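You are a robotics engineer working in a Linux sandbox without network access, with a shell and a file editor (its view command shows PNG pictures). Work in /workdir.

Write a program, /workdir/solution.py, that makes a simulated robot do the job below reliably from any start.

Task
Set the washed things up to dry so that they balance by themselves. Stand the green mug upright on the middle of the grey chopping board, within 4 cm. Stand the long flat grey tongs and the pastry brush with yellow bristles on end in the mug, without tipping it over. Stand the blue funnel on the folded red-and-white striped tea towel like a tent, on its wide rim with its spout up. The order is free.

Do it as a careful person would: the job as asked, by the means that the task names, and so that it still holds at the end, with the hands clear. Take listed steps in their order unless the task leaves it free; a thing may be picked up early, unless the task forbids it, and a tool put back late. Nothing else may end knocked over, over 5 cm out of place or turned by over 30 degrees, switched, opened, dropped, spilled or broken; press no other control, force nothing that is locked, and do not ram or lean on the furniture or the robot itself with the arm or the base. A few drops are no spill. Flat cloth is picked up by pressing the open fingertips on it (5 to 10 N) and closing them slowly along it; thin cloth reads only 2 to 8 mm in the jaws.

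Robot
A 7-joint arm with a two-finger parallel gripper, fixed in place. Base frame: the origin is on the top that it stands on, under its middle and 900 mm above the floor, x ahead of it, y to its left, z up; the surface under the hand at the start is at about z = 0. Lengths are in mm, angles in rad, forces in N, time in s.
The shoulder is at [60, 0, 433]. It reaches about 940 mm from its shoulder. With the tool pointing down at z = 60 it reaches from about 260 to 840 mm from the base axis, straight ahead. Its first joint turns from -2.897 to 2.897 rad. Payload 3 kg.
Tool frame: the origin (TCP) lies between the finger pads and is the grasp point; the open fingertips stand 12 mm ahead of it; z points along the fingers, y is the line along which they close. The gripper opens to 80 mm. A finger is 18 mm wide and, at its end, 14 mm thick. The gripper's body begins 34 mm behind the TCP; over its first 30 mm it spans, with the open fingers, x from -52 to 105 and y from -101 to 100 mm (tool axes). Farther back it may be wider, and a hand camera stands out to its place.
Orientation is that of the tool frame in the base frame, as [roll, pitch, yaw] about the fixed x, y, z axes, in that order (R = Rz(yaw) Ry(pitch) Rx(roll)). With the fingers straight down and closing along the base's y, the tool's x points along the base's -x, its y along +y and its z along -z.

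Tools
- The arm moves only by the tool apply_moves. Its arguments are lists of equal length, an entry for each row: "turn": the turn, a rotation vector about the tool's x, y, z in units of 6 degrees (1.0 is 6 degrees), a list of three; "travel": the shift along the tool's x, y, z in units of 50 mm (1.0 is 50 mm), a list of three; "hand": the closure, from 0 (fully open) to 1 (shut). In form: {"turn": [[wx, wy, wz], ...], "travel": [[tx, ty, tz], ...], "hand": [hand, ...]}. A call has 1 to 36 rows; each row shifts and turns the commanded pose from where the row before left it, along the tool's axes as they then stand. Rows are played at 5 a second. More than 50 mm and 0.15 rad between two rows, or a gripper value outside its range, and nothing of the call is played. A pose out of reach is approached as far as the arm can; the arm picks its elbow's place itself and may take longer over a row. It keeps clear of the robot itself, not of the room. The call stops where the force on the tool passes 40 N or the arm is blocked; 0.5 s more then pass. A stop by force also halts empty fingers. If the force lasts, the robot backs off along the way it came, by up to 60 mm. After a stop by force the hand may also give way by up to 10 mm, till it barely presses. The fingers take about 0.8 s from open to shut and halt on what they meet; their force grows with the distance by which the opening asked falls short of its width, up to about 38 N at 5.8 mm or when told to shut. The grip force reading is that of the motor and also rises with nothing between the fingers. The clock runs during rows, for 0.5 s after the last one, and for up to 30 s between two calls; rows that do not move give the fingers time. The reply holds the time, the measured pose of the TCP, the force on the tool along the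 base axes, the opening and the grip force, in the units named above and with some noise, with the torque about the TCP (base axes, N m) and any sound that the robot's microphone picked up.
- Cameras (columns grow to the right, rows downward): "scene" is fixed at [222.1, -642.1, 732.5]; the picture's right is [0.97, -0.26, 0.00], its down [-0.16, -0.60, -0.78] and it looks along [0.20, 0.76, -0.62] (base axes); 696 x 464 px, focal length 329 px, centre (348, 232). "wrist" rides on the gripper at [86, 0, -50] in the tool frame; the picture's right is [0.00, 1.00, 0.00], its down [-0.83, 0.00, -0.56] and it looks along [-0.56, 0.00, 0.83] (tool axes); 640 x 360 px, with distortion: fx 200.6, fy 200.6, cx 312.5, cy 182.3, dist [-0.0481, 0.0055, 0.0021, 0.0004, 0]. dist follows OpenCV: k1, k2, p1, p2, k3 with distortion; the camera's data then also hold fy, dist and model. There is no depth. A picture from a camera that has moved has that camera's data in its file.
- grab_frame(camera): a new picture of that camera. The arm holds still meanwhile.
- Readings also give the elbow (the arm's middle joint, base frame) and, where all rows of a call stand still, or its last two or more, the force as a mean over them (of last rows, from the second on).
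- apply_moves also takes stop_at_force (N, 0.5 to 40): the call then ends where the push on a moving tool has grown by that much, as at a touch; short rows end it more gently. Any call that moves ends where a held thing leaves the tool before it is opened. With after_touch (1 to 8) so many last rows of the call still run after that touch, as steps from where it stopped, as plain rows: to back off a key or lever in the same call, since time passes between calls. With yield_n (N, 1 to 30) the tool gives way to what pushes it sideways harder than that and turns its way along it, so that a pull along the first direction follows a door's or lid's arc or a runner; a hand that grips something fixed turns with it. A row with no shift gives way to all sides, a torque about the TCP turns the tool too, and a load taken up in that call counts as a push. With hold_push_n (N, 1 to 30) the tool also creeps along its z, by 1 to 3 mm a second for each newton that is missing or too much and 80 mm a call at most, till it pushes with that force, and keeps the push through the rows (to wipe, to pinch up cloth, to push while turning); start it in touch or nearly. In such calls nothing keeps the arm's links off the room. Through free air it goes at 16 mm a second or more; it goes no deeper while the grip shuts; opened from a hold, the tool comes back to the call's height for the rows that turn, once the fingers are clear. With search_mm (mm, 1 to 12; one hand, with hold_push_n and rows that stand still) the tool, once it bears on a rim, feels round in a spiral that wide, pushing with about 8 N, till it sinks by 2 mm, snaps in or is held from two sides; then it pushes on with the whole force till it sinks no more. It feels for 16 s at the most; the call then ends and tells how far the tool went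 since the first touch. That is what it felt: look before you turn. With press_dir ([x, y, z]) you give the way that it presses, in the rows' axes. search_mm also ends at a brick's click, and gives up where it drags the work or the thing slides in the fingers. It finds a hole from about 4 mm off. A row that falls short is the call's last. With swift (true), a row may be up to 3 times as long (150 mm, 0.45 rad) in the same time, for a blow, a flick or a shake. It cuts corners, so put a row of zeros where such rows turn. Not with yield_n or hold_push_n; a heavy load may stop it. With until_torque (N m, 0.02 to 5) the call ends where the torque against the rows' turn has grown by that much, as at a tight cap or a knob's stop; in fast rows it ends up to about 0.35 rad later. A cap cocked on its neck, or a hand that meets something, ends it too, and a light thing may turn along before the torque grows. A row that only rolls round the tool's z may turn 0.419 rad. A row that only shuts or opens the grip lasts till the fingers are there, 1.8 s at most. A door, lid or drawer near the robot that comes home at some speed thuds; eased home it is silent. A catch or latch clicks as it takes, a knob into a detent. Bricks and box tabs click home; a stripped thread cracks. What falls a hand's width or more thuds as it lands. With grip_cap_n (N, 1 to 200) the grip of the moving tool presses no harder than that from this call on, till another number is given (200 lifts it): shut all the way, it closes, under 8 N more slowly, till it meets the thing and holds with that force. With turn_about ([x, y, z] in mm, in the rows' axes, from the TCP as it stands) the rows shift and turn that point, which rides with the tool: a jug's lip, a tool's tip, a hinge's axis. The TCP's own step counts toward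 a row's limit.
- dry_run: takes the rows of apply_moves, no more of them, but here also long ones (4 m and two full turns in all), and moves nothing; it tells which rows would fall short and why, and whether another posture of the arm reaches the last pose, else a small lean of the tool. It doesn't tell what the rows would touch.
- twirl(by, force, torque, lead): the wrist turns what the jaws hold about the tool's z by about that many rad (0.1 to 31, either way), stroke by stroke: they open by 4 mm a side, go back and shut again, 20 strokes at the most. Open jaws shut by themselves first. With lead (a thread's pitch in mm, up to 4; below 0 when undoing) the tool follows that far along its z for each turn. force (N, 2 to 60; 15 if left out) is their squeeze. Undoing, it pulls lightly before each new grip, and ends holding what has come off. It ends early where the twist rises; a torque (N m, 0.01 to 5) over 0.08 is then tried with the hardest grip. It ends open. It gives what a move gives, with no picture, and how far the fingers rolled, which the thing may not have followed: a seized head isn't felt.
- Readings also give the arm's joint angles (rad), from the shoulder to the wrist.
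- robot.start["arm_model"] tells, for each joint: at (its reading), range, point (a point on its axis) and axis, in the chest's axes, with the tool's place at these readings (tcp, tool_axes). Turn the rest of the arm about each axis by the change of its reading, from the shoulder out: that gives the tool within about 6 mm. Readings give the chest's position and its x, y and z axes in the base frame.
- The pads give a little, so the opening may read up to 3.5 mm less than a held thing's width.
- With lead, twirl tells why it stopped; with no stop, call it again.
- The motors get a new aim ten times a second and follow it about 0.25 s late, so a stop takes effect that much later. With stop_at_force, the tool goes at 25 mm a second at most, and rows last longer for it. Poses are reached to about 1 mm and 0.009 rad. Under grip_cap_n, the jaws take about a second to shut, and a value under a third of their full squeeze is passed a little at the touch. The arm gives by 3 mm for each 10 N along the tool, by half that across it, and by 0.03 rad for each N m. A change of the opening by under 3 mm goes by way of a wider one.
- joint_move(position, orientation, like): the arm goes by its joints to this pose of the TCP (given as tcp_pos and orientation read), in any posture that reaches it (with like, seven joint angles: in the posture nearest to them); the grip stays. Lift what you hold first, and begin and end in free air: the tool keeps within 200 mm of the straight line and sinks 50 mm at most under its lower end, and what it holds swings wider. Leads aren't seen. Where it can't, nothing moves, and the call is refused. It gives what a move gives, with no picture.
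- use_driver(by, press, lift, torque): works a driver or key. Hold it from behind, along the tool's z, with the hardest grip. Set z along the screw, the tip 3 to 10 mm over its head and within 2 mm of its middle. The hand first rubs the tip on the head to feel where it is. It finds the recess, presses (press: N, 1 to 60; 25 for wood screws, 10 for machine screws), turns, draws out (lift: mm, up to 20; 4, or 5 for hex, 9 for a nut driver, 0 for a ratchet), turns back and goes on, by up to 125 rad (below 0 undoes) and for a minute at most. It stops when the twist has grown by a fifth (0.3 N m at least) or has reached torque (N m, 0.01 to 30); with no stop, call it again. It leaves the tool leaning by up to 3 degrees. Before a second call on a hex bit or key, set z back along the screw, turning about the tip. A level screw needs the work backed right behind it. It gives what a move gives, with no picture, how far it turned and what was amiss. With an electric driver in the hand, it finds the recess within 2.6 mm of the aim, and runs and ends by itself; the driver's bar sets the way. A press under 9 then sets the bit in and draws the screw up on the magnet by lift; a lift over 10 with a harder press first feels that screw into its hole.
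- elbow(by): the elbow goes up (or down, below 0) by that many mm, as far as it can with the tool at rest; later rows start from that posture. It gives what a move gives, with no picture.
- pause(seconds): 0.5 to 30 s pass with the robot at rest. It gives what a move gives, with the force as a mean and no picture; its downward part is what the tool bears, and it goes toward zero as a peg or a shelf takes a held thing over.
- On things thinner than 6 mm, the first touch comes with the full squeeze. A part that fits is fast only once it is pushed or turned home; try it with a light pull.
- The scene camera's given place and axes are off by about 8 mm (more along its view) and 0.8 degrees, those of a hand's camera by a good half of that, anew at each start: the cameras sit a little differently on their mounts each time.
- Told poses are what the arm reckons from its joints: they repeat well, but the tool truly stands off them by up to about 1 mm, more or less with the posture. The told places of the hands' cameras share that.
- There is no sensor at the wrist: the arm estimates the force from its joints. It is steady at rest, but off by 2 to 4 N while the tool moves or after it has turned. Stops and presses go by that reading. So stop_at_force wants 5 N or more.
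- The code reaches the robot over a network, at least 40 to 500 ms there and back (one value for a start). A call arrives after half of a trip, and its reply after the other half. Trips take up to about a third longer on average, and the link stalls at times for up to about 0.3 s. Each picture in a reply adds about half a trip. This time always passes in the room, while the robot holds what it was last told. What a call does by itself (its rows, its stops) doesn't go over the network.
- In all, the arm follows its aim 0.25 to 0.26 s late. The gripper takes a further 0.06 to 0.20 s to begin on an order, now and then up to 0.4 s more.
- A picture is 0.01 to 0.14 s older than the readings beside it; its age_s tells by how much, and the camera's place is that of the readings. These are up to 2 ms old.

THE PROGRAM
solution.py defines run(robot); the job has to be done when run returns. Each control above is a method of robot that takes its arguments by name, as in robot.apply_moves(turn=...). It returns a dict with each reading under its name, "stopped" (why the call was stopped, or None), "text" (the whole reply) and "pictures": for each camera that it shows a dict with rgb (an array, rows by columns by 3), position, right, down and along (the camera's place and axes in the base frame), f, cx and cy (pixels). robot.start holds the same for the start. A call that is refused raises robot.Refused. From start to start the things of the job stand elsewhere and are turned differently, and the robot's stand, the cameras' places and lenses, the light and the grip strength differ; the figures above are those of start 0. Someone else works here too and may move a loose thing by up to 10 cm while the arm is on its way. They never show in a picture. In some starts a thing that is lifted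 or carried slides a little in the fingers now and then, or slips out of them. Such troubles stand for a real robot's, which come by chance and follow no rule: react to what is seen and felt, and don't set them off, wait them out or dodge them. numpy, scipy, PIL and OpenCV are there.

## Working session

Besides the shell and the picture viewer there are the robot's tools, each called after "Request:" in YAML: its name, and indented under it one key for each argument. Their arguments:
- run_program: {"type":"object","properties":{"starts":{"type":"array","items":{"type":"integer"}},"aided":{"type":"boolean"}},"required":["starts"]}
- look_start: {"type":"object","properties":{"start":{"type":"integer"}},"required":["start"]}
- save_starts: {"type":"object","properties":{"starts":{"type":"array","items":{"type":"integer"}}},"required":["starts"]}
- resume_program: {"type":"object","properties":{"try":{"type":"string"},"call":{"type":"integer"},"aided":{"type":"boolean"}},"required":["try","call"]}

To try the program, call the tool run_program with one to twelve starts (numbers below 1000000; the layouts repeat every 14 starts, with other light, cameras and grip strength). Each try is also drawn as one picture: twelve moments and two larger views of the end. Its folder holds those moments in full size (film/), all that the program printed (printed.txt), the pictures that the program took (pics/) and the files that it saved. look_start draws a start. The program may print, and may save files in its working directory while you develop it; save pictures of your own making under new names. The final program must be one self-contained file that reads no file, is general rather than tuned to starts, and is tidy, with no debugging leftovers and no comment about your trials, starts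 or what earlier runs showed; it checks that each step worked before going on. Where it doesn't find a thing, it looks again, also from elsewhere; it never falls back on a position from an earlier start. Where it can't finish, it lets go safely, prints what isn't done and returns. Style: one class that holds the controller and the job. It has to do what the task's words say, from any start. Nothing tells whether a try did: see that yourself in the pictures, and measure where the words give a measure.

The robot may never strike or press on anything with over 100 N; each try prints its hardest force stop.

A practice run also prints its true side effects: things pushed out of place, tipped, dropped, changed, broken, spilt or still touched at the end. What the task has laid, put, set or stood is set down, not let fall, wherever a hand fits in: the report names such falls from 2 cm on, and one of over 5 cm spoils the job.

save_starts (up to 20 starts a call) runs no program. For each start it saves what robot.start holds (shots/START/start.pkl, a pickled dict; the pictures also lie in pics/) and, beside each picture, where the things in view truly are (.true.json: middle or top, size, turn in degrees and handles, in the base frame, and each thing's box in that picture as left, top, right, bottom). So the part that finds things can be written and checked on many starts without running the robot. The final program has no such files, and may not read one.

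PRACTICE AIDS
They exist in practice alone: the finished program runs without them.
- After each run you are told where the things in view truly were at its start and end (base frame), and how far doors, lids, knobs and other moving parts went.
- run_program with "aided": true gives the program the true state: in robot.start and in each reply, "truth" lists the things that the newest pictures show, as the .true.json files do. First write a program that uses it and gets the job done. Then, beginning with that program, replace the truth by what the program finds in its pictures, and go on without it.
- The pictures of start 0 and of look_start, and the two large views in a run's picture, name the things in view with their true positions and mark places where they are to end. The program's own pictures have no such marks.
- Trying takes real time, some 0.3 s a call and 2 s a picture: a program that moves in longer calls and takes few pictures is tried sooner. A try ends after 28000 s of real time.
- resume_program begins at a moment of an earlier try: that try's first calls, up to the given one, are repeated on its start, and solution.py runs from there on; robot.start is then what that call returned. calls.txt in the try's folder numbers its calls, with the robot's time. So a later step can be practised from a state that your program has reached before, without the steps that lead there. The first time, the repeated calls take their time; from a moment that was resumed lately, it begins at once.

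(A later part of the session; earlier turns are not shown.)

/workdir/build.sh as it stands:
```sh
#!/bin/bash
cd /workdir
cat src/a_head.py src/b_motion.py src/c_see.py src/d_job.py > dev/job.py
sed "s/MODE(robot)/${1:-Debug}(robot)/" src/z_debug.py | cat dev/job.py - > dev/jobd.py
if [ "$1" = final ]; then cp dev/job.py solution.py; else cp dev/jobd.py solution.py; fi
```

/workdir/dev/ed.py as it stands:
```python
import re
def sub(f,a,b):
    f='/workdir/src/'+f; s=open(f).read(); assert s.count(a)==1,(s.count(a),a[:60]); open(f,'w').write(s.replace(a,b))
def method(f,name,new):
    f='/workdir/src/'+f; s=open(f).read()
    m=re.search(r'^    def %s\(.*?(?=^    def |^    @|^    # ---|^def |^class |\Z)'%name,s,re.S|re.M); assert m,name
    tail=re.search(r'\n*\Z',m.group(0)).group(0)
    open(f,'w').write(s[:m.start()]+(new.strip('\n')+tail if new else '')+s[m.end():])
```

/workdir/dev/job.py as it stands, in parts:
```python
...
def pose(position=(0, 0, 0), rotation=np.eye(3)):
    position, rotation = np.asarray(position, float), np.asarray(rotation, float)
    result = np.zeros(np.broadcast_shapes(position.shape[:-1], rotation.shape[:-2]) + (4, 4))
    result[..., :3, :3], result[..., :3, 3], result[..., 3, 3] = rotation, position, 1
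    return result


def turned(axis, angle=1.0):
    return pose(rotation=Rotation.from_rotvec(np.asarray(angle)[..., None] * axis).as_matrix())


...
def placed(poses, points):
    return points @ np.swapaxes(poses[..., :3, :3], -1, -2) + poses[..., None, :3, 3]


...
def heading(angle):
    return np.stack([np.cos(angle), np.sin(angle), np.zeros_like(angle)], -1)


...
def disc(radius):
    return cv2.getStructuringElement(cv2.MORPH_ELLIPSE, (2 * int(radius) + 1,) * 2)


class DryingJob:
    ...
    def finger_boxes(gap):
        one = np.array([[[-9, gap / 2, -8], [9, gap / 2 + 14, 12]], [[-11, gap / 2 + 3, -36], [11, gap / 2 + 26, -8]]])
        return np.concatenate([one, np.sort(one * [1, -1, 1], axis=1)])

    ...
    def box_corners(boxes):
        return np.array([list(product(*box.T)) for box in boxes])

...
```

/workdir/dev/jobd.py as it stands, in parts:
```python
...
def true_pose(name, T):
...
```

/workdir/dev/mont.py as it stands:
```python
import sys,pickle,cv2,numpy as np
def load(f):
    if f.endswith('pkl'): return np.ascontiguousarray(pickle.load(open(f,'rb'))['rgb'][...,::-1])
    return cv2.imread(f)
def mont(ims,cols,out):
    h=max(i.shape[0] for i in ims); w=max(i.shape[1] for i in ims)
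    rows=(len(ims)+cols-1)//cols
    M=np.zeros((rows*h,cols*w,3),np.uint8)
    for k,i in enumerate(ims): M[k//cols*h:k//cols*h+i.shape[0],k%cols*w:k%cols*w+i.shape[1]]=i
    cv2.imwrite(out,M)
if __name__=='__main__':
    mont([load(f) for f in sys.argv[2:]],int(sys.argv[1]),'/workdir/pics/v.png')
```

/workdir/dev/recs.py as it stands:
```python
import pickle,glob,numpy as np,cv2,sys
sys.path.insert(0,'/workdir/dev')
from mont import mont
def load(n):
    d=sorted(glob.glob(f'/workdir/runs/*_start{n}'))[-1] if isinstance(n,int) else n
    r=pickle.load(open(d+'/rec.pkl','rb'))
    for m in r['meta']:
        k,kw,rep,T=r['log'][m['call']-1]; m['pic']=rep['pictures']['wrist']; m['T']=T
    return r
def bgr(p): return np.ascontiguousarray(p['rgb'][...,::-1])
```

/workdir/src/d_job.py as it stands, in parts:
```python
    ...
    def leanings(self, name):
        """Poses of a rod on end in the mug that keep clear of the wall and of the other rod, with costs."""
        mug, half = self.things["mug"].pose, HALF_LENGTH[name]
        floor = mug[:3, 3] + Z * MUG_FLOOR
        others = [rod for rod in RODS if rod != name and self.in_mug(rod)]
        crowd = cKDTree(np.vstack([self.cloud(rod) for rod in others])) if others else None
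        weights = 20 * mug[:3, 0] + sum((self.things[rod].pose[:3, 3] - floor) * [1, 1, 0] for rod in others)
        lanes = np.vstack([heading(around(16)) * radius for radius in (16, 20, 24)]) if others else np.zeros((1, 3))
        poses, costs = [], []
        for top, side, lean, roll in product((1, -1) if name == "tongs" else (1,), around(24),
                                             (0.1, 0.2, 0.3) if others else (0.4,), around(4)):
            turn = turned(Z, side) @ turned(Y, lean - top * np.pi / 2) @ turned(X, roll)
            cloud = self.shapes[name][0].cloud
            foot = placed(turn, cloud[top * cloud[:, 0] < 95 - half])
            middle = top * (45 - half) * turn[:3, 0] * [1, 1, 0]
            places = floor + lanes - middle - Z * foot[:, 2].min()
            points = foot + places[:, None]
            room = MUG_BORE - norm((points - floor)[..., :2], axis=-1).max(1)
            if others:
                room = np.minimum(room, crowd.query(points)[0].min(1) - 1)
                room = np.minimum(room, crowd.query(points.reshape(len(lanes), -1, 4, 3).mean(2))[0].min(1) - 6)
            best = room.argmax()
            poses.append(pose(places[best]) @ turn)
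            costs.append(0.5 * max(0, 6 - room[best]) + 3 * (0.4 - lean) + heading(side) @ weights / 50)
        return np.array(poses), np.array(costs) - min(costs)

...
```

View /workdir/pics/v.png

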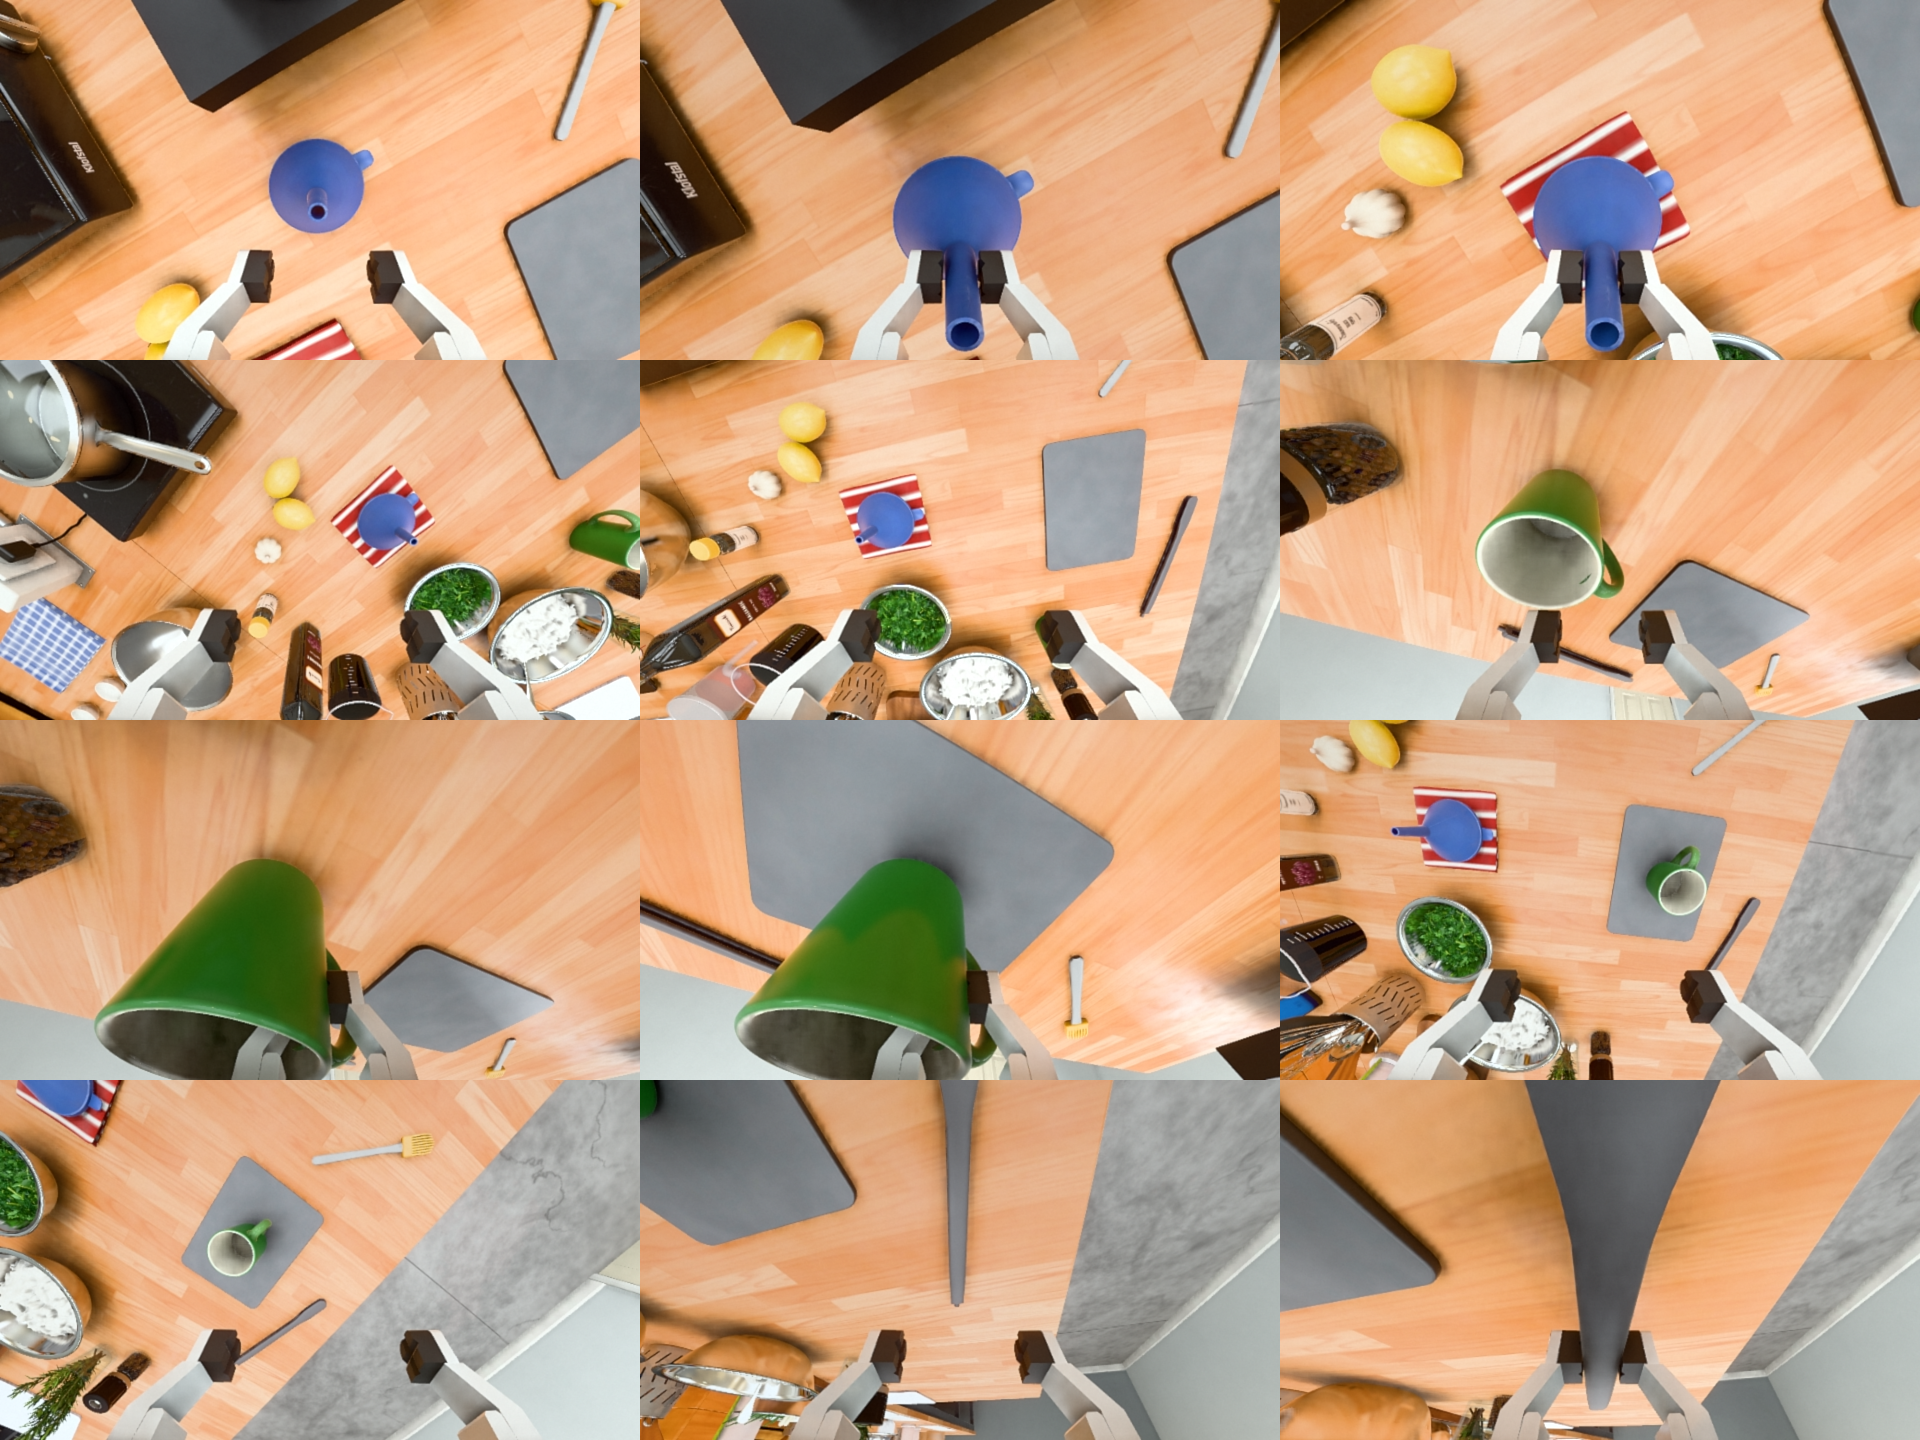

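View /workdir/pics/v2.png

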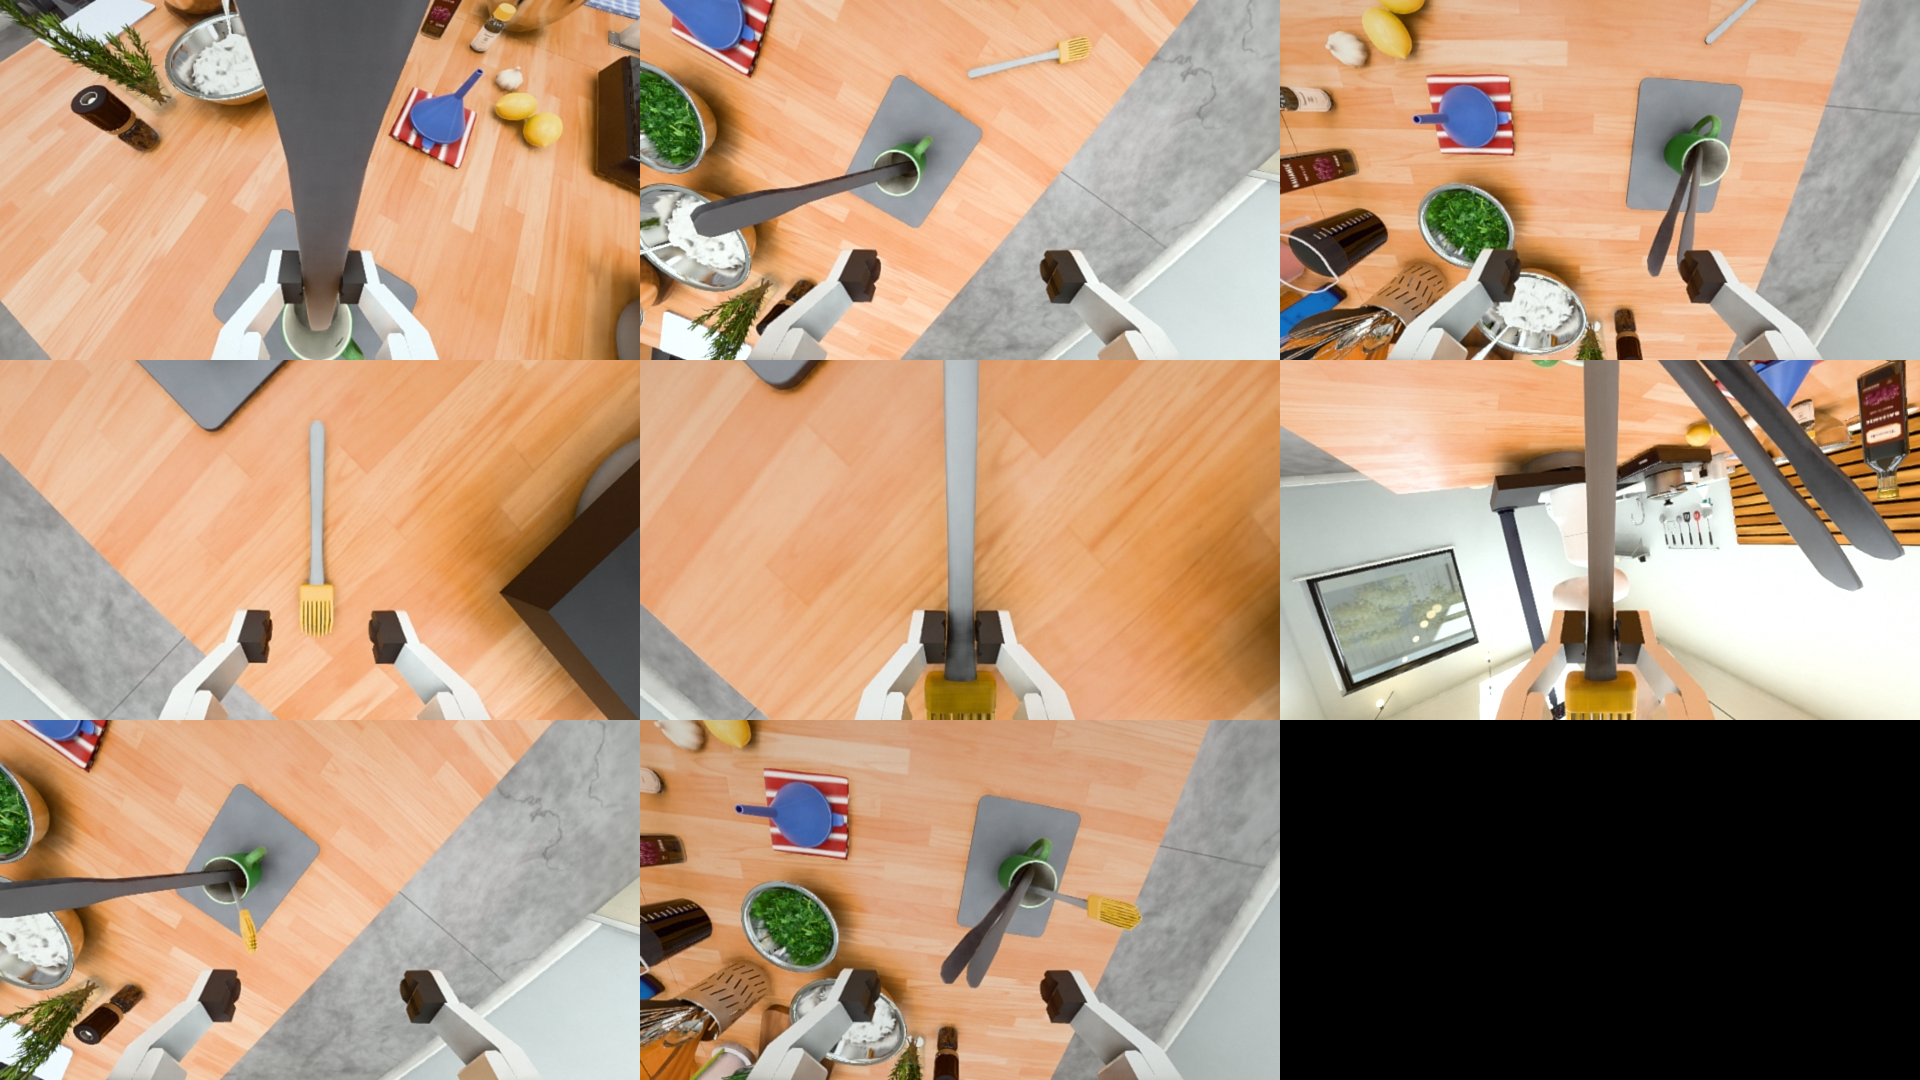

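```bash
cd /workdir && cat > dev/cal.py <<'E'
import sys,time; sys.path.insert(0,'dev')
from recs import *
from job import *
class P(DryingJob):
    def make_view(self,picture):
        lens=np.array([[picture['f'],0,picture['cx']],[0,picture.get('fy',picture['f']),picture['cy']],[0,0,1]])
        rgb=cv2.undistort(np.ascontiguousarray(picture['rgb']),lens,np.array(picture.get('dist',np.zeros(5))))
        axes=np.column_stack([picture[k] for k in('right','down','along')])
        v=SimpleNamespace(rgb=rgb.astype(np.float32),lens=lens,told=pose(picture['position'],Rotation.from_matrix(axes).as_matrix()),tool=self.tool,gap=self.gap)
        h,s,val=cv2.split(cv2.cvtColor(cv2.GaussianBlur(v.rgb,(0,0),1)/255,cv2.COLOR_RGB2HSV))
        v.wood=((h>10)&(h<42)&(s>.2)&(val>.35)).astype(np.float32)
        return v
    def pixels(self,view,points):
        m=view.lens@inv(view.told@self.mount_error)[:3]
        q=points@m[:,:3].T+m[:,3]
        return (q[...,:2]/np.maximum(q[...,2:],1e-3)).astype(np.float32)
    def hand(self,view,grow):
        mask=np.zeros(view.rgb.shape[:2],np.uint8)
        for c in placed(view.tool,self.box_corners(self.finger_boxes(view.gap))):
            cv2.fillConvexPoly(mask,cv2.convexHull(self.pixels(view,c)).astype(np.int32),1)
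        mask[-45:,130:-130]=1
        return cv2.dilate(mask,disc(grow))
    def calibrate(self,views,extra=False):
        cell=2.
        grid=np.dstack([*np.meshgrid(np.arange(100,900,cell),np.arange(-500,700,cell)),np.zeros((600,400))])
        for it in range(3):
            maps=[]
            for v in views:
                px=self.pixels(v,grid)
                m=cv2.erode(cv2.remap(v.wood*(1-self.hand(v,20)),px,None,cv2.INTER_NEAREST),disc(4))
                g=cv2.remap(np.log(v.rgb[...,1:].mean(2)+5),px,None,cv2.INTER_CUBIC)
                b=lambda s: cv2.GaussianBlur(g*m,(0,0),s)/(cv2.GaussianBlur(m,(0,0),s)+1e-6)
                t=(b(1)-b(5))*m
                t/=np.sqrt(cv2.GaussianBlur(t*t,(0,0),12))+1e-3
                maps.append((np.clip(128+40*t,0,255).astype(np.uint8),cv2.erode(m,disc(9)).astype(np.uint8)))
            A=[];B=[];CA=[];CB=[]
            for i in range(len(views)):
              for j in range(i):
                p=cv2.goodFeaturesToTrack(maps[i][0],60,.05,12,mask=maps[i][1]&maps[j][1],blockSize=15)
                if p is None: continue
                q,ok,err=cv2.calcOpticalFlowPyrLK(maps[i][0],maps[j][0],p,None,winSize=(31,31),maxLevel=2 if it==0 else 0)
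                ok=(ok[:,0]>0)&(err[:,0]<22)
                for k,pts,R,C in((i,p,A,CA),(j,q,B,CB)):
                    w=np.c_[pts[ok,0]*cell+grid[0,0,:2],np.zeros(ok.sum())]
                    r=placed(inv(views[k].told@self.mount_error),w); R.append(r/r[:,2:]); C.append(np.tile(views[k].told,(len(w),1,1)))
            rays=np.array([np.vstack(A),np.vstack(B)]); cams=np.array([np.vstack(CA),np.vstack(CB)])
            def res(e):
                c=cams@(pose(e[:3])@turned(e[3:6]/500))
                r=rays*[1+e[6]/500,1+e[6]/500,1]+[e[7]/500,e[8]/500,0] if len(e)>6 else rays
                d=(c[...,:3,:3]@r[...,None])[...,0]
                g=c[...,:2,3]-d[...,:2]*((c[...,2,3]-(e[9] if len(e)>6 else 0))/d[...,2])[...,None]
                return np.r_[(g[0]-g[1]).ravel(),e*.1]
            s=least_squares(res,np.zeros(6),loss='soft_l1' if it==0 else 'cauchy',f_scale=.7) if it==0 else least_squares(res,s.x,loss='cauchy',f_scale=.5)
            self.mount_error=pose(s.x[:3])@turned(s.x[3:]/500)
            if it!=1: print('  ',rays.shape[1],s.x.round(1),'med %.2f'%np.median(abs(s.fun)),end='')
        s2=least_squares(res,np.r_[s.x,0,0,0,0],loss='cauchy',f_scale=.5); print(' +',s2.x[6:].round(1),'%.2f'%np.median(abs(s2.fun)))
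        return maps
if __name__=='__main__':
  out={}
  for n in (140,141,142,143,144,146,148,149,151,152):
    r=load(n); j=P(SimpleNamespace(start=r['start'])); vs=[]
    for m in r['meta'][:5]: j.tool=m['tool']; j.gap=m['gap']; vs.append(j.make_view(m['pic']))
    t=time.time(); print(n,end=''); maps=j.calibrate(vs); out[n]=j.mount_error
  print(time.time()-t); pickle.dump(out,open('dev/mounts.pkl','wb'))
  mont([cv2.cvtColor(m[0],cv2.COLOR_GRAY2BGR) for m in maps[:4]],4,'pics/v.png')
E
python dev/cal.py
```

```text
140   517 [-2.3 -0.4  4.2 -4.5 -4.7 -2.8] med 0.33   555 [-2.3 -0.6  4.1 -4.7 -4.7 -2.8] med 0.33 + [-3.3  0.   1.8 -0.5] 0.30
141   504 [4.2 4.1 2.6 0.7 3.2 5.3] med 0.46   557 [4.2 4.4 2.5 0.9 3.3 5.4] med 0.44 + [2.8 3.3 2.8 3.6] 0.39
142   540 [ 7.2  0.1 -5.9 -0.8  0.8 -3.3] med 0.42   554 [ 7.3  0.2 -5.9 -0.7  0.7 -3.2] med 0.45 + [ 2.   0.9  1.8 -2.3] 0.40
143   516 [-1.8 -2.   3.8  0.8  2.2  0.8] med 0.52   520 [-1.9 -2.4  3.6  0.4  2.3  0.7] med 0.53 + [3.6 1.8 0.4 4.1] 0.50
144   543 [-0.8 -1.2 -1.3 -3.1  2.3  2.3] med 0.64   544 [-0.9 -1.4 -1.4 -3.2  2.4  2.5] med 0.62 + [-0.  -1.4  2.2  0.8] 0.63
146   550 [ 1.5  0.4  3.1 -3.6  1.1 -1.5] med 0.60   558 [ 1.3  0.3  3.  -3.9  1.4 -1.7] med 0.57 + [-3.   2.9  3.9 -1.1] 0.43
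148   516 [-1.8  6.3  1.3  1.2  2.5 -2.8] med 0.48   490 [-1.8  6.6  1.3  1.5  2.5 -2.8] med 0.47 + [-5.9  0.2  2.3 -3.3] 0.34
149   562 [-2.1  1.7  0.  -2.1  3.3  3.3] med 0.35   565 [-2.   1.7 -0.  -2.1  3.3  3.3] med 0.34 + [-0.1  1.5 -0.4  5.3] 0.33
151   565 [ 1.9  2.8 -0.4  0.9 -0.4  0.6] med 0.45   560 [ 1.8  3.  -0.4  1.2 -0.4  0.6] med 0.46 + [-0.5  1.3  1.4 -4.1] 0.42
152   521 [-2.1  2.6  2.6 -3.1  0.5 -0.7] med 0.43   523 [-2.2  2.4  2.3 -3.3  0.6 -0.6] med 0.42 + [-5.5 -0.1  2.4 -1.8] 0.34
0.5893418788909912
```

```bash
cd /workdir && cat > dev/stats.py <<'E'
import sys; sys.path.insert(0,'dev')
from cal import *
from jobd import true_pose
M=pickle.load(open('dev/mounts.pkl','rb'))
np.set_printoptions(suppress=True,precision=2,linewidth=200)
rows={}
for n in M:
    r=load(n); j=P(SimpleNamespace(start=r['start'])); j.mount_error=M[n]; D={}
    T=r['meta'][4]['T']
    for m in r['meta'][:5]:
        j.tool=m['tool']; j.gap=m['gap']; v=j.make_view(m['pic']); free=j.hand(v,8)==0
        hsv=cv2.cvtColor(v.rgb/255,cv2.COLOR_RGB2HSV)
        D.setdefault('wood',[]).append(hsv[(cv2.erode(v.wood,disc(6))>0)][::50])
        for name in j.shapes:
            for col,c in j.shapes[name][0].pieces:
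                if name=='mug' and len(c)<20: continue
                px=j.pixels(v,placed(true_pose(name,T),c))
                if abs(px).max()>2000: continue
                k=np.zeros((360,640),np.uint8); cv2.fillConvexPoly(k,cv2.convexHull(px).round().astype(np.int32),1)
                if col=='green':
                    cv2.fillConvexPoly(k,cv2.convexHull(j.pixels(v,placed(true_pose(name,T),j.shapes[name][0].pieces[-1][1]))).round().astype(np.int32),0)
                D.setdefault(name+' '+col,[]).append(hsv[(cv2.erode(k,disc(1))>0)&free])
    for k,d in D.items():
        d=np.vstack(d); d[:,0]=(d[:,0]+60)%360-60
        if 'towel' in k: d=d[d[:,1]>np.median(d[:,1])]
        rows.setdefault(k,[]).append((n,np.percentile(d,[10,50,90],axis=0).T))
for k,R in rows.items():
    if 'mouth' in k: continue
    print(k)
    for n,p in R: print('  ',n,p[0].round(),p[1],p[2])
E
python dev/stats.py; python -c "
import sys; sys.path.insert(0,'dev')
from recs import *
ims=[]
for n in range(40):
    s=pickle.load(open(f'shots/{n}/start.pkl','rb')); ims.append(cv2.resize(bgr(s['pictures']['wrist']),None,fx=.45,fy=.45,interpolation=cv2.INTER_AREA))
mont(ims,5,'pics/v.png')"
```

```text
wood
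   140 [24. 26. 29.] [0.31 0.41 0.59] [0.88 0.96 1.  ]
   141 [24. 26. 28.] [0.37 0.46 0.58] [0.84 0.9  0.98]
   142 [25. 27. 29.] [0.4  0.51 0.65] [0.82 0.93 1.  ]
   143 [22. 24. 27.] [0.25 0.5  0.66] [0.78 0.97 1.  ]
   144 [24. 26. 28.] [0.42 0.51 0.63] [0.85 0.96 1.  ]
   146 [21. 23. 26.] [0.38 0.48 0.63] [0.84 0.93 1.  ]
   148 [25. 27. 30.] [0.35 0.46 0.6 ] [0.83 0.9  0.99]
   149 [23. 26. 29.] [0.41 0.53 0.68] [0.85 0.99 1.  ]
   151 [24. 25. 28.] [0.44 0.53 0.66] [0.83 0.94 0.99]
   152 [21. 23. 26.] [0.36 0.45 0.61] [0.79 0.85 0.97]
board slate
   140 [205. 210. 218.] [0.05 0.07 0.08] [0.6  0.67 0.71]
   141 [204. 213. 220.] [0.05 0.06 0.08] [0.54 0.59 0.65]
   142 [210. 220. 227.] [0.06 0.07 0.09] [0.46 0.5  0.6 ]
   143 [-7.  6. 18.] [0.05 0.07 0.09] [0.53 0.57 0.61]
   144 [ 26. 240. 255.] [0.04 0.06 0.08] [0.46 0.53 0.57]
   146 [-30. -17.   0.] [0.04 0.05 0.08] [0.53 0.58 0.63]
   148 [196. 204. 210.] [0.06 0.07 0.08] [0.54 0.58 0.61]
   149 [-20.   0.  15.] [0.02 0.04 0.06] [0.47 0.51 0.56]
   151 [-60. 220. 270.] [0.01 0.02 0.04] [0.47 0.53 0.56]
   152 [-60. 270. 285.] [0.02 0.03 0.04] [0.47 0.53 0.59]
towel striped
   140 [ 2.  3. 15.] [0.53 0.66 0.77] [0.74 0.83 0.94]
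   141 [ 2.  2. 14.] [0.54 0.66 0.76] [0.69 0.76 0.79]
   142 [ 3.  4. 22.] [0.57 0.71 0.82] [0.59 0.68 0.78]
   143 [ 4.  5. 13.] [0.66 0.77 0.86] [0.72 0.8  0.84]
   144 [ 1.  2. 23.] [0.55 0.67 0.81] [0.57 0.72 0.8 ]
   146 [ 3.  4. 16.] [0.57 0.71 0.8 ] [0.72 0.79 0.84]
   148 [ 4.  5. 18.] [0.53 0.68 0.8 ] [0.68 0.73 0.85]
   149 [ 3.  4. 15.] [0.64 0.78 0.86] [0.64 0.74 0.81]
   151 [ 3.  4. 17.] [0.6  0.74 0.83] [0.65 0.72 0.78]
   152 [ 2.  3. 16.] [0.55 0.68 0.79] [0.65 0.74 0.76]
mug green
   140 [ 62.  89. 104.] [0.44 0.79 0.89] [0.35 0.43 0.65]
   141 [ 52.  86. 104.] [0.44 0.74 0.89] [0.31 0.4  0.6 ]
   142 [ 53.  89. 100.] [0.47 0.73 0.9 ] [0.32 0.45 0.56]
   143 [ 48.  86. 102.] [0.55 0.7  0.9 ] [0.36 0.57 0.7 ]
   144 [ 81. 110. 116.] [0.66 0.71 0.78] [0.4  0.48 0.54]
   146 [49. 72. 89.] [0.62 0.82 0.89] [0.36 0.4  0.55]
   148 [52. 78. 94.] [0.63 0.79 0.89] [0.36 0.4  0.51]
   149 [ 57.  90. 108.] [0.53 0.68 0.92] [0.35 0.54 0.69]
   151 [ 57.  84. 101.] [0.46 0.82 0.96] [0.25 0.36 0.55]
   152 [ 53.  87. 105.] [0.55 0.7  0.83] [0.33 0.44 0.55]
funnel blue
   140 [220. 223. 240.] [0.35 0.56 0.61] [0.56 0.69 0.76]
   141 [220. 223. 239.] [0.34 0.58 0.63] [0.54 0.63 0.7 ]
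   142 [220. 222. 240.] [0.36 0.63 0.68] [0.48 0.57 0.64]
   143 [222. 226. 248.] [0.32 0.53 0.58] [0.47 0.57 0.63]
   144 [220. 222. 233.] [0.44 0.62 0.67] [0.48 0.6  0.69]
   146 [224. 228. 253.] [0.3  0.51 0.57] [0.5  0.6  0.66]
   148 [220. 223. 245.] [0.3  0.58 0.63] [0.54 0.62 0.68]
   149 [219. 222. 238.] [0.38 0.58 0.66] [0.47 0.56 0.69]
   151 [220. 223. 246.] [0.33 0.59 0.63] [0.49 0.6  0.64]
   152 [222. 224. 241.] [0.34 0.56 0.6 ] [0.47 0.58 0.67]
tongs grey
   140 [-26.  16. 270.] [0.03 0.08 0.56] [0.3  0.58 0.63]
   141 [-45.  11. 270.] [0.03 0.1  0.55] [0.26 0.51 0.56]
   142 [-17. 233. 260.] [0.04 0.05 0.26] [0.39 0.5  0.56]
   143 [ 0. 11. 20.] [0.11 0.18 0.68] [0.27 0.55 0.66]
   144 [-48.  14. 283.] [0.04 0.07 0.44] [0.28 0.47 0.53]
   146 [-7.  7. 19.] [0.1  0.21 0.54] [0.28 0.54 0.7 ]
   148 [-12.  26. 240.] [0.02 0.04 0.27] [0.44 0.5  0.58]
   149 [-7. 10. 27.] [0.07 0.13 0.59] [0.27 0.54 0.65]
   151 [-30.   0.  23.] [0.04 0.07 0.37] [0.42 0.49 0.57]
   152 [-34. -11.  17.] [0.06 0.09 0.39] [0.36 0.5  0.58]
brush grey
   140 [ 24.  30. 195.] [0.   0.03 0.16] [0.81 0.88 0.92]
   141 [ 20.  26. 180.] [0.   0.04 0.19] [0.68 0.77 0.82]
   142 [  0.  23. 228.] [0.01 0.04 0.21] [0.67 0.73 0.79]
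   143 [15. 20. 24.] [0.1  0.14 0.29] [0.74 0.86 0.94]
   144 [-33.  17. 270.] [0.02 0.04 0.19] [0.64 0.74 0.82]
   146 [ 9. 15. 20.] [0.08 0.13 0.26] [0.75 0.8  0.85]
   148 [ 26.  40. 180.] [0.01 0.04 0.21] [0.71 0.74 0.83]
   149 [17. 22. 25.] [0.07 0.1  0.28] [0.71 0.8  0.89]
   151 [17. 23. 30.] [0.03 0.09 0.26] [0.63 0.72 0.77]
   152 [-12.   9.  19.] [0.03 0.07 0.24] [0.65 0.72 0.83]
brush yellow
   140 [35. 39. 41.] [0.4  0.54 0.61] [0.84 0.92 0.99]
   141 [33. 38. 42.] [0.44 0.61 0.74] [0.78 0.88 0.93]
   142 [35. 41. 43.] [0.52 0.65 0.78] [0.75 0.87 0.98]
   143 [29. 35. 38.] [0.42 0.62 0.79] [0.8  0.94 1.  ]
   144 [35. 40. 41.] [0.53 0.68 0.81] [0.79 0.92 1.  ]
   146 [30. 35. 38.] [0.47 0.63 0.77] [0.82 0.89 0.99]
   148 [36. 41. 43.] [0.45 0.63 0.76] [0.79 0.87 0.97]
   149 [35. 40. 42.] [0.54 0.74 0.88] [0.79 0.94 1.  ]
   151 [34. 38. 41.] [0.55 0.72 0.81] [0.8  0.93 0.99]
   152 [33. 38. 42.] [0.54 0.7  0.88] [0.65 0.78 0.91]
```

View /workdir/pics/v.png

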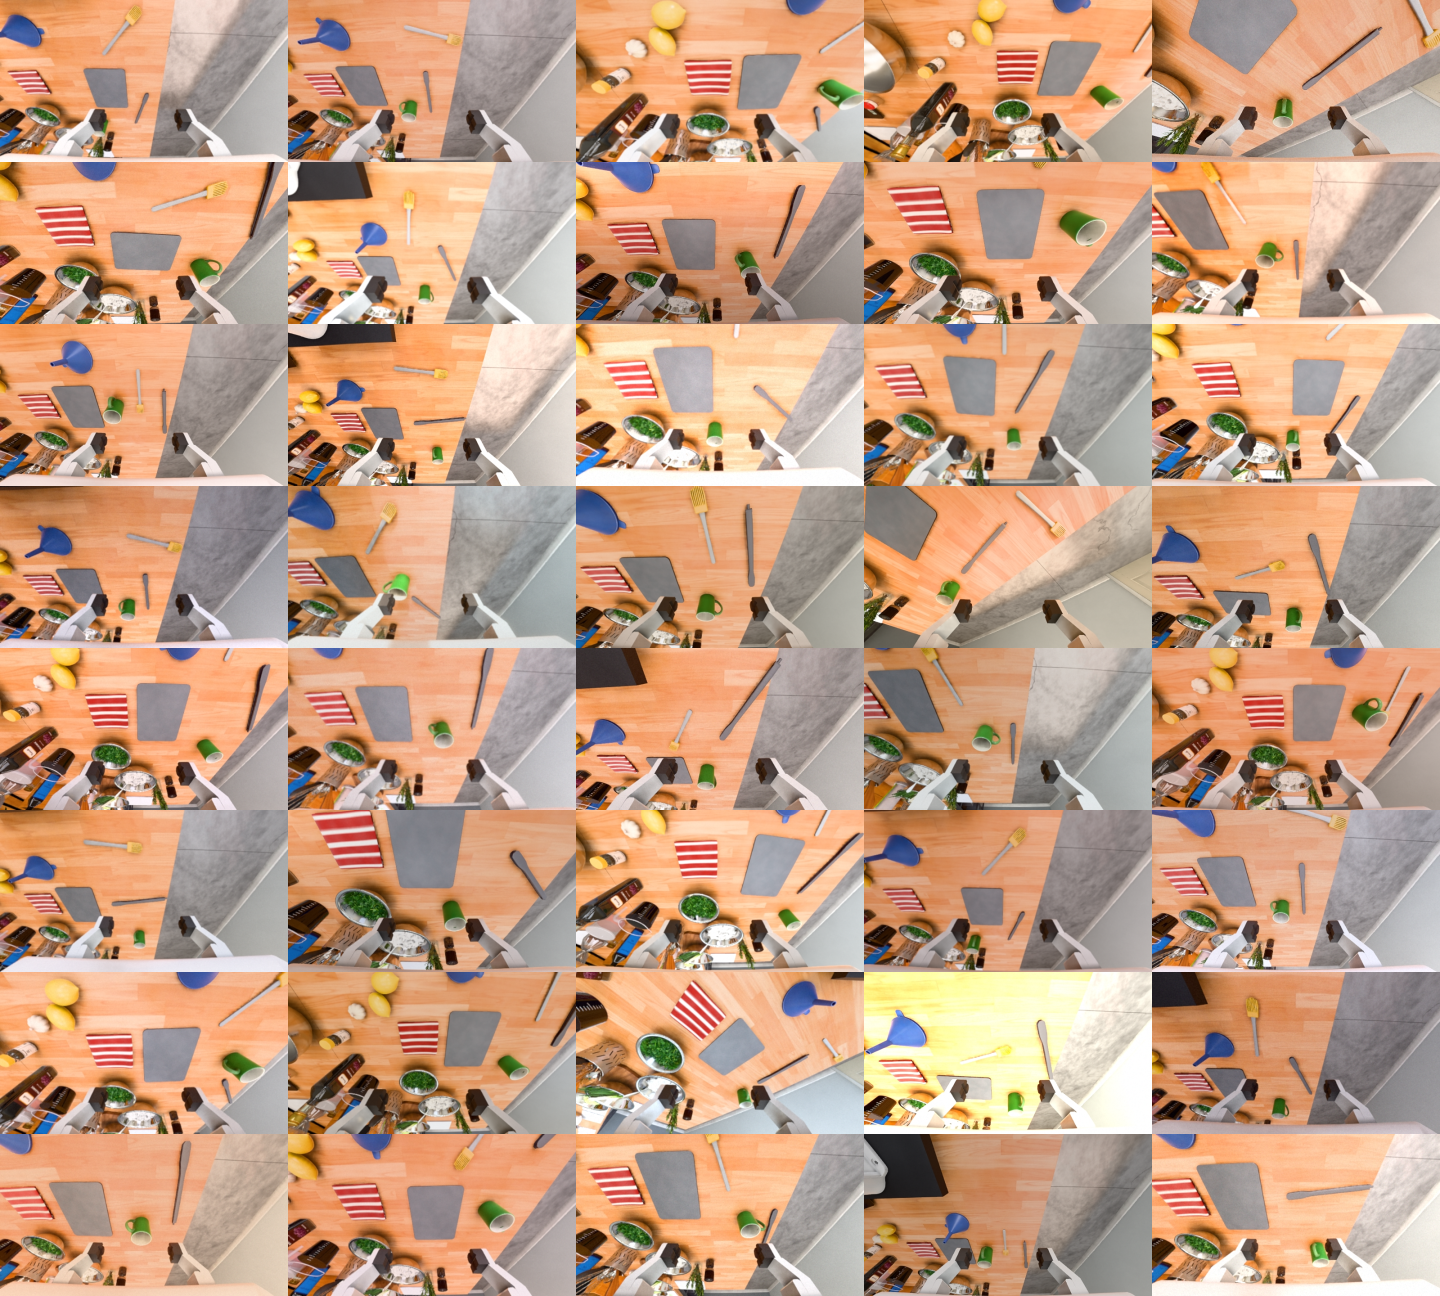

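```bash
cd /workdir && python - <<'E'
import sys; sys.path.insert(0,'dev')
from ed import *
sub('d_job.py','heading(side) @ weights / 50','heading(side) @ weights / 120')
E
./build.sh Aided
```

```text
(no output)
```

Request:
run_program:
  starts: [33,38,7,27,16,31]
  aided: true

```text
start 33: the program ran to its end; ended at 225 s after 138 calls; force stops 0; side effects: none; picture: runs/008_start33/film.png
truly, at the start (base frame, mm): mug middle [725.0, 369.0, 48.0], turned 148.0 degrees; grey chopping board top [673.0, 98.0, 8.0], turned 87.0 degrees; grey tongs middle [452.0, 472.0, 7.0], turned 23.0 degrees; mug top [740.0, 359.0, 7.0], turned 148.0 degrees; yellow pastry brush middle [454.0, 220.0, 5.0], turned 108.0 degrees; funnel middle [342.0, -35.0, 63.0], turned 178.0 degrees; folded tea towel middle [550.0, -180.0, 8.0], turned 180.0 degrees; sprung leg of the tongs middle [449.0, 471.0, 13.0], turned to -0.0 degrees (shut 0.0, open 9.0)
truly, at the end (base frame, mm): mug middle [661.0, 112.0, 56.0], turned 125.0 degrees; grey chopping board top [673.0, 98.0, 8.0], turned 87.0 degrees; grey tongs middle [673.0, 54.0, 150.0], turned 89.0 degrees; mug top [671.0, 98.0, 15.0], turned 125.0 degrees; yellow pastry brush middle [657.0, 68.0, 111.0], turned -95.0 degrees; funnel middle [541.0, -175.0, 79.0], turned 155.0 degrees; folded tea towel middle [550.0, -180.0, 8.0], turned 180.0 degrees; sprung leg of the tongs middle [672.0, 40.0, 145.0], turned to 3.4 degrees (shut 0.0, open 9.0); steel bowl of chopped herbs middle [769.0, -190.0, 35.0], turned 180.0 degrees; grey chopping board middle [673.0, 98.0, 4.0], turned 87.0 degrees
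truly, parts that move: sprung leg of the tongs turns from 0 (shut) to 9 (open) degrees: -0 at the start, -0 to 3.8 on the way, 3.4 at the end; induction plate heat dial turns from 210 (shut) to 0 (open) degrees: 210 at the start, 210 to 210 on the way, 210 at the end; head of the pepper mill turns from 0 (shut) to 360 (open) degrees: 0 at the start, 0 to 0 on the way, 0 at the end
Trying again: the tongs left the fingers.
Trying again: the tongs left the fingers.
Trying again: the tongs left the fingers.
Everything is set up to dry.

start 38: the program ran to its end; ended at 173 s after 99 calls; force stops 0; side effects: none; picture: runs/008_start38/film.png
truly, at the start (base frame, mm): mug middle [523.0, 285.0, 48.0], turned -176.0 degrees; grey chopping board top [570.0, 90.0, 8.0], turned 180.0 degrees; grey tongs middle [601.0, 534.0, 7.0], turned -171.0 degrees; mug top [541.0, 286.0, 7.0], turned -176.0 degrees; yellow pastry brush middle [478.0, 400.0, 5.0], turned 3.0 degrees; funnel middle [327.0, 155.0, 63.0], turned -73.0 degrees; folded tea towel middle [550.0, -130.0, 8.0], turned 180.0 degrees
truly, at the end (base frame, mm): mug middle [552.0, 97.0, 56.0], turned 163.0 degrees; grey chopping board top [570.0, 90.0, 8.0], turned 180.0 degrees; grey tongs middle [524.0, 123.0, 147.0], turned 152.0 degrees; yellow pastry brush middle [597.0, 110.0, 112.0], turned 59.0 degrees; funnel middle [546.0, -138.0, 79.0], turned -118.0 degrees; folded tea towel middle [550.0, -130.0, 8.0], turned 180.0 degrees; sprung leg of the tongs middle [530.0, 119.0, 147.0], turned to -0.0 degrees (shut 0.0, open 9.0); grey chopping board middle [570.0, 90.0, 4.0], turned 180.0 degrees
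truly, parts that move: sprung leg of the tongs turns from 0 (shut) to 9 (open) degrees: -0 at the start, -0 to -0 on the way, -0 at the end; second drawer slides from 0 (shut) to 495 (open) mm: 0 at the start, 0 to 0 on the way, 0 at the end
Everything is set up to dry.

start 7: the program ran to its end; ended at 313 s after 216 calls; force stops 0; side effects: none; picture: runs/008_start7/film.png
truly, at the start (base frame, mm): mug middle [638.0, 284.0, 48.0], turned -127.0 degrees; grey chopping board top [596.0, 57.0, 8.0], turned 179.0 degrees; grey tongs middle [500.0, 436.0, 7.0], turned 4.0 degrees; mug top [649.0, 298.0, 7.0], turned -127.0 degrees; yellow pastry brush middle [180.0, 306.0, 5.0], turned -144.0 degrees; funnel middle [314.0, -68.0, 63.0], turned 91.0 degrees; folded tea towel middle [550.0, -180.0, 8.0], turned 180.0 degrees; grey chopping board middle [596.0, 57.0, 4.0], turned 179.0 degrees; sprung leg of the tongs middle [496.0, 436.0, 13.0], turned to -0.0 degrees (shut 0.0, open 9.0)
truly, at the end (base frame, mm): mug middle [580.0, 47.0, 56.0], turned -151.0 degrees; grey chopping board top [596.0, 57.0, 8.0], turned 179.0 degrees; grey tongs middle [570.0, 104.0, 144.0], turned -58.0 degrees; mug top [595.0, 56.0, 15.0], turned -151.0 degrees; yellow pastry brush middle [571.0, 77.0, 110.0], turned 123.0 degrees; funnel middle [559.0, -175.0, 79.0], turned 34.0 degrees; folded tea towel middle [550.0, -180.0, 8.0], turned -180.0 degrees; sprung leg of the tongs middle [578.0, 96.0, 154.0], turned to 3.4 degrees (shut 0.0, open 9.0); grey chopping board middle [596.0, 57.0, 4.0], turned 179.0 degrees
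truly, parts that move: sprung leg of the tongs turns from 0 (shut) to 9 (open) degrees: -0 at the start, -0 to 3.9 on the way, 3.4 at the end; second drawer slides from 0 (shut) to 495 (open) mm: 0 at the start, 0 to 0 on the way, 0 at the end; head of the pepper mill turns from 0 (shut) to 360 (open) degrees: 0 at the start, 0 to 0 on the way, 0 at the end; third drawer slides from 0 (shut) to 495 (open) mm: 0 at the start, 0 to 0 on the way, 0 at the end
Trying again: the funnel couldn't be set down in its place.
Trying again: the brush left the fingers.
Everything is set up to dry.

start 27: the program ran to its end; ended at 192 s after 99 calls; force stops 0; side effects: none; picture: runs/008_start27/film.png
truly, at the start (base frame, mm): mug middle [835.0, 381.0, 48.0], turned 33.0 degrees; grey chopping board top [543.0, 179.0, 8.0], turned 175.0 degrees; grey tongs middle [526.0, 432.0, 7.0], turned -22.0 degrees; mug top [820.0, 372.0, 7.0], turned 33.0 degrees; yellow pastry brush middle [289.0, 320.0, 5.0], turned 180.0 degrees; funnel middle [299.0, 180.0, 63.0], turned 4.0 degrees; folded tea towel middle [500.0, -130.0, 8.0], turned 180.0 degrees; lemon middle [360.0, -253.0, 28.0]; steel bowl of chopped herbs middle [719.0, -141.0, 35.0], turned 180.0 degrees; lemon middle [299.0, -221.0, 28.0]; grey chopping board middle [543.0, 179.0, 4.0], turned 175.0 degrees; lid middle [600.0, -450.0, 282.0], turned 180.0 degrees; garlic bulb middle [380.0, -350.0, 26.0], turned 180.0 degrees
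truly, at the end (base frame, mm): mug middle [532.0, 194.0, 56.0], turned 123.0 degrees; grey chopping board top [543.0, 179.0, 8.0], turned 175.0 degrees; grey tongs middle [543.0, 124.0, 146.0], turned -90.0 degrees; mug top [542.0, 179.0, 15.0], turned 123.0 degrees; yellow pastry brush middle [526.0, 150.0, 112.0], turned -91.0 degrees; funnel middle [507.0, -136.0, 79.0], turned -41.0 degrees; folded tea towel middle [500.0, -130.0, 8.0], turned 180.0 degrees; sprung leg of the tongs middle [544.0, 131.0, 146.0], turned to -0.0 degrees (shut 0.0, open 9.0); grey chopping board middle [543.0, 179.0, 4.0], turned 175.0 degrees; steel bowl of chopped herbs middle [719.0, -141.0, 35.0], turned 180.0 degrees; lemon middle [360.0, -253.0, 28.0]
truly, parts that move: sprung leg of the tongs turns from 0 (shut) to 9 (open) degrees: -0 at the start, -0 to 0.7 on the way, -0 at the end; head of the pepper mill turns from 0 (shut) to 360 (open) degrees: 0 at the start, 0 to 0 on the way, 0 at the end
Everything is set up to dry.

start 16: the program ran to its end; ended at 170 s after 99 calls; force stops 1, the hardest at 40 N; side effects: none; picture: runs/008_start16/film.png
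truly, at the start (base frame, mm): mug middle [583.0, 205.0, 48.0], turned -92.0 degrees; grey chopping board top [587.0, -57.0, 8.0], turned 3.0 degrees; grey tongs middle [834.0, 350.0, 7.0], turned 37.0 degrees; mug top [584.0, 223.0, 7.0], turned -92.0 degrees; yellow pastry brush middle [358.0, 169.0, 5.0], turned 138.0 degrees; funnel middle [275.0, -20.0, 63.0], turned 149.0 degrees; folded tea towel middle [550.0, -280.0, 8.0], turned 180.0 degrees
truly, at the end (base frame, mm): mug middle [580.0, -75.0, 56.0], turned -114.0 degrees; grey tongs middle [563.0, -10.0, 143.0], turned -63.0 degrees; mug top [587.0, -59.0, 15.0], turned -114.0 degrees; yellow pastry brush middle [560.0, -40.0, 112.0], turned 119.0 degrees; funnel middle [545.0, -272.0, 79.0], turned 127.0 degrees; folded tea towel middle [550.0, -280.0, 8.0], turned 180.0 degrees; sprung leg of the tongs middle [566.0, -15.0, 151.0], turned to 1.6 degrees (shut 0.0, open 9.0); grey chopping board middle [587.0, -57.0, 4.0], turned 3.0 degrees
truly, parts that move: sprung leg of the tongs turns from 0 (shut) to 9 (open) degrees: -0 at the start, -0 to 3.5 on the way, 1.6 at the end; induction plate heat dial turns from 210 (shut) to 0 (open) degrees: 210 at the start, 210 to 210 on the way, 210 at the end; head of the pepper mill turns from 0 (shut) to 360 (open) degrees: 0 at the start, 0 to 0 on the way, 0 at the end
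Everything is set up to dry.

start 31: the program ran to its end; ended at 177 s after 99 calls; force stops 0; side effects: none; picture: runs/008_start31/film.png
truly, at the start (base frame, mm): mug middle [673.0, 280.0, 48.0], turned 89.0 degrees; grey chopping board top [570.0, 40.0, 8.0], turned 180.0 degrees; grey tongs middle [431.0, 429.0, 7.0], turned -167.0 degrees; mug top [673.0, 262.0, 7.0], turned 89.0 degrees; yellow pastry brush middle [356.0, 282.0, 5.0], turned -170.0 degrees; funnel middle [298.0, -26.0, 63.0], turned 62.0 degrees; folded tea towel middle [550.0, -180.0, 8.0], turned 180.0 degrees; lemon middle [410.0, -303.0, 28.0]; lemon middle [349.0, -271.0, 28.0]; grey chopping board middle [570.0, 40.0, 4.0], turned 180.0 degrees; garlic bulb middle [430.0, -400.0, 26.0], turned 180.0 degrees; lid middle [650.0, -500.0, 282.0], turned 180.0 degrees; steel bowl of chopped herbs middle [769.0, -191.0, 35.0], turned 180.0 degrees; lid middle [520.0, -500.0, 95.0], turned 180.0 degrees
truly, at the end (base frame, mm): mug middle [579.0, 56.0, 56.0], turned 65.0 degrees; grey tongs middle [531.0, 3.0, 145.0], turned -138.0 degrees; yellow pastry brush middle [539.0, 33.0, 113.0], turned -137.0 degrees; funnel middle [558.0, -174.0, 79.0], turned 39.0 degrees; folded tea towel middle [550.0, -180.0, 8.0], turned 180.0 degrees; sprung leg of the tongs middle [536.0, 7.0, 146.0], turned to -0.0 degrees (shut 0.0, open 9.0); grey chopping board middle [570.0, 40.0, 4.0], turned 180.0 degrees; lemon middle [410.0, -303.0, 28.0]; lemon middle [349.0, -271.0, 28.0]; steel bowl of chopped herbs middle [769.0, -191.0, 35.0], turned 180.0 degrees
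truly, parts that move: sprung leg of the tongs turns from 0 (shut) to 9 (open) degrees: -0 at the start, -0 to -0 on the way, -0 at the end; induction plate heat dial turns from 210 (shut) to 0 (open) degrees: 210 at the start, 210 to 210 on the way, 210 at the end; head of the pepper mill turns from 0 (shut) to 360 (open) degrees: 0 at the start, 0 to 0 on the way, 0 at the end; second drawer slides from 0 (shut) to 495 (open) mm: 0 at the start, 0 to 0 on the way, 0 at the end
Everything is set up to dry.
```

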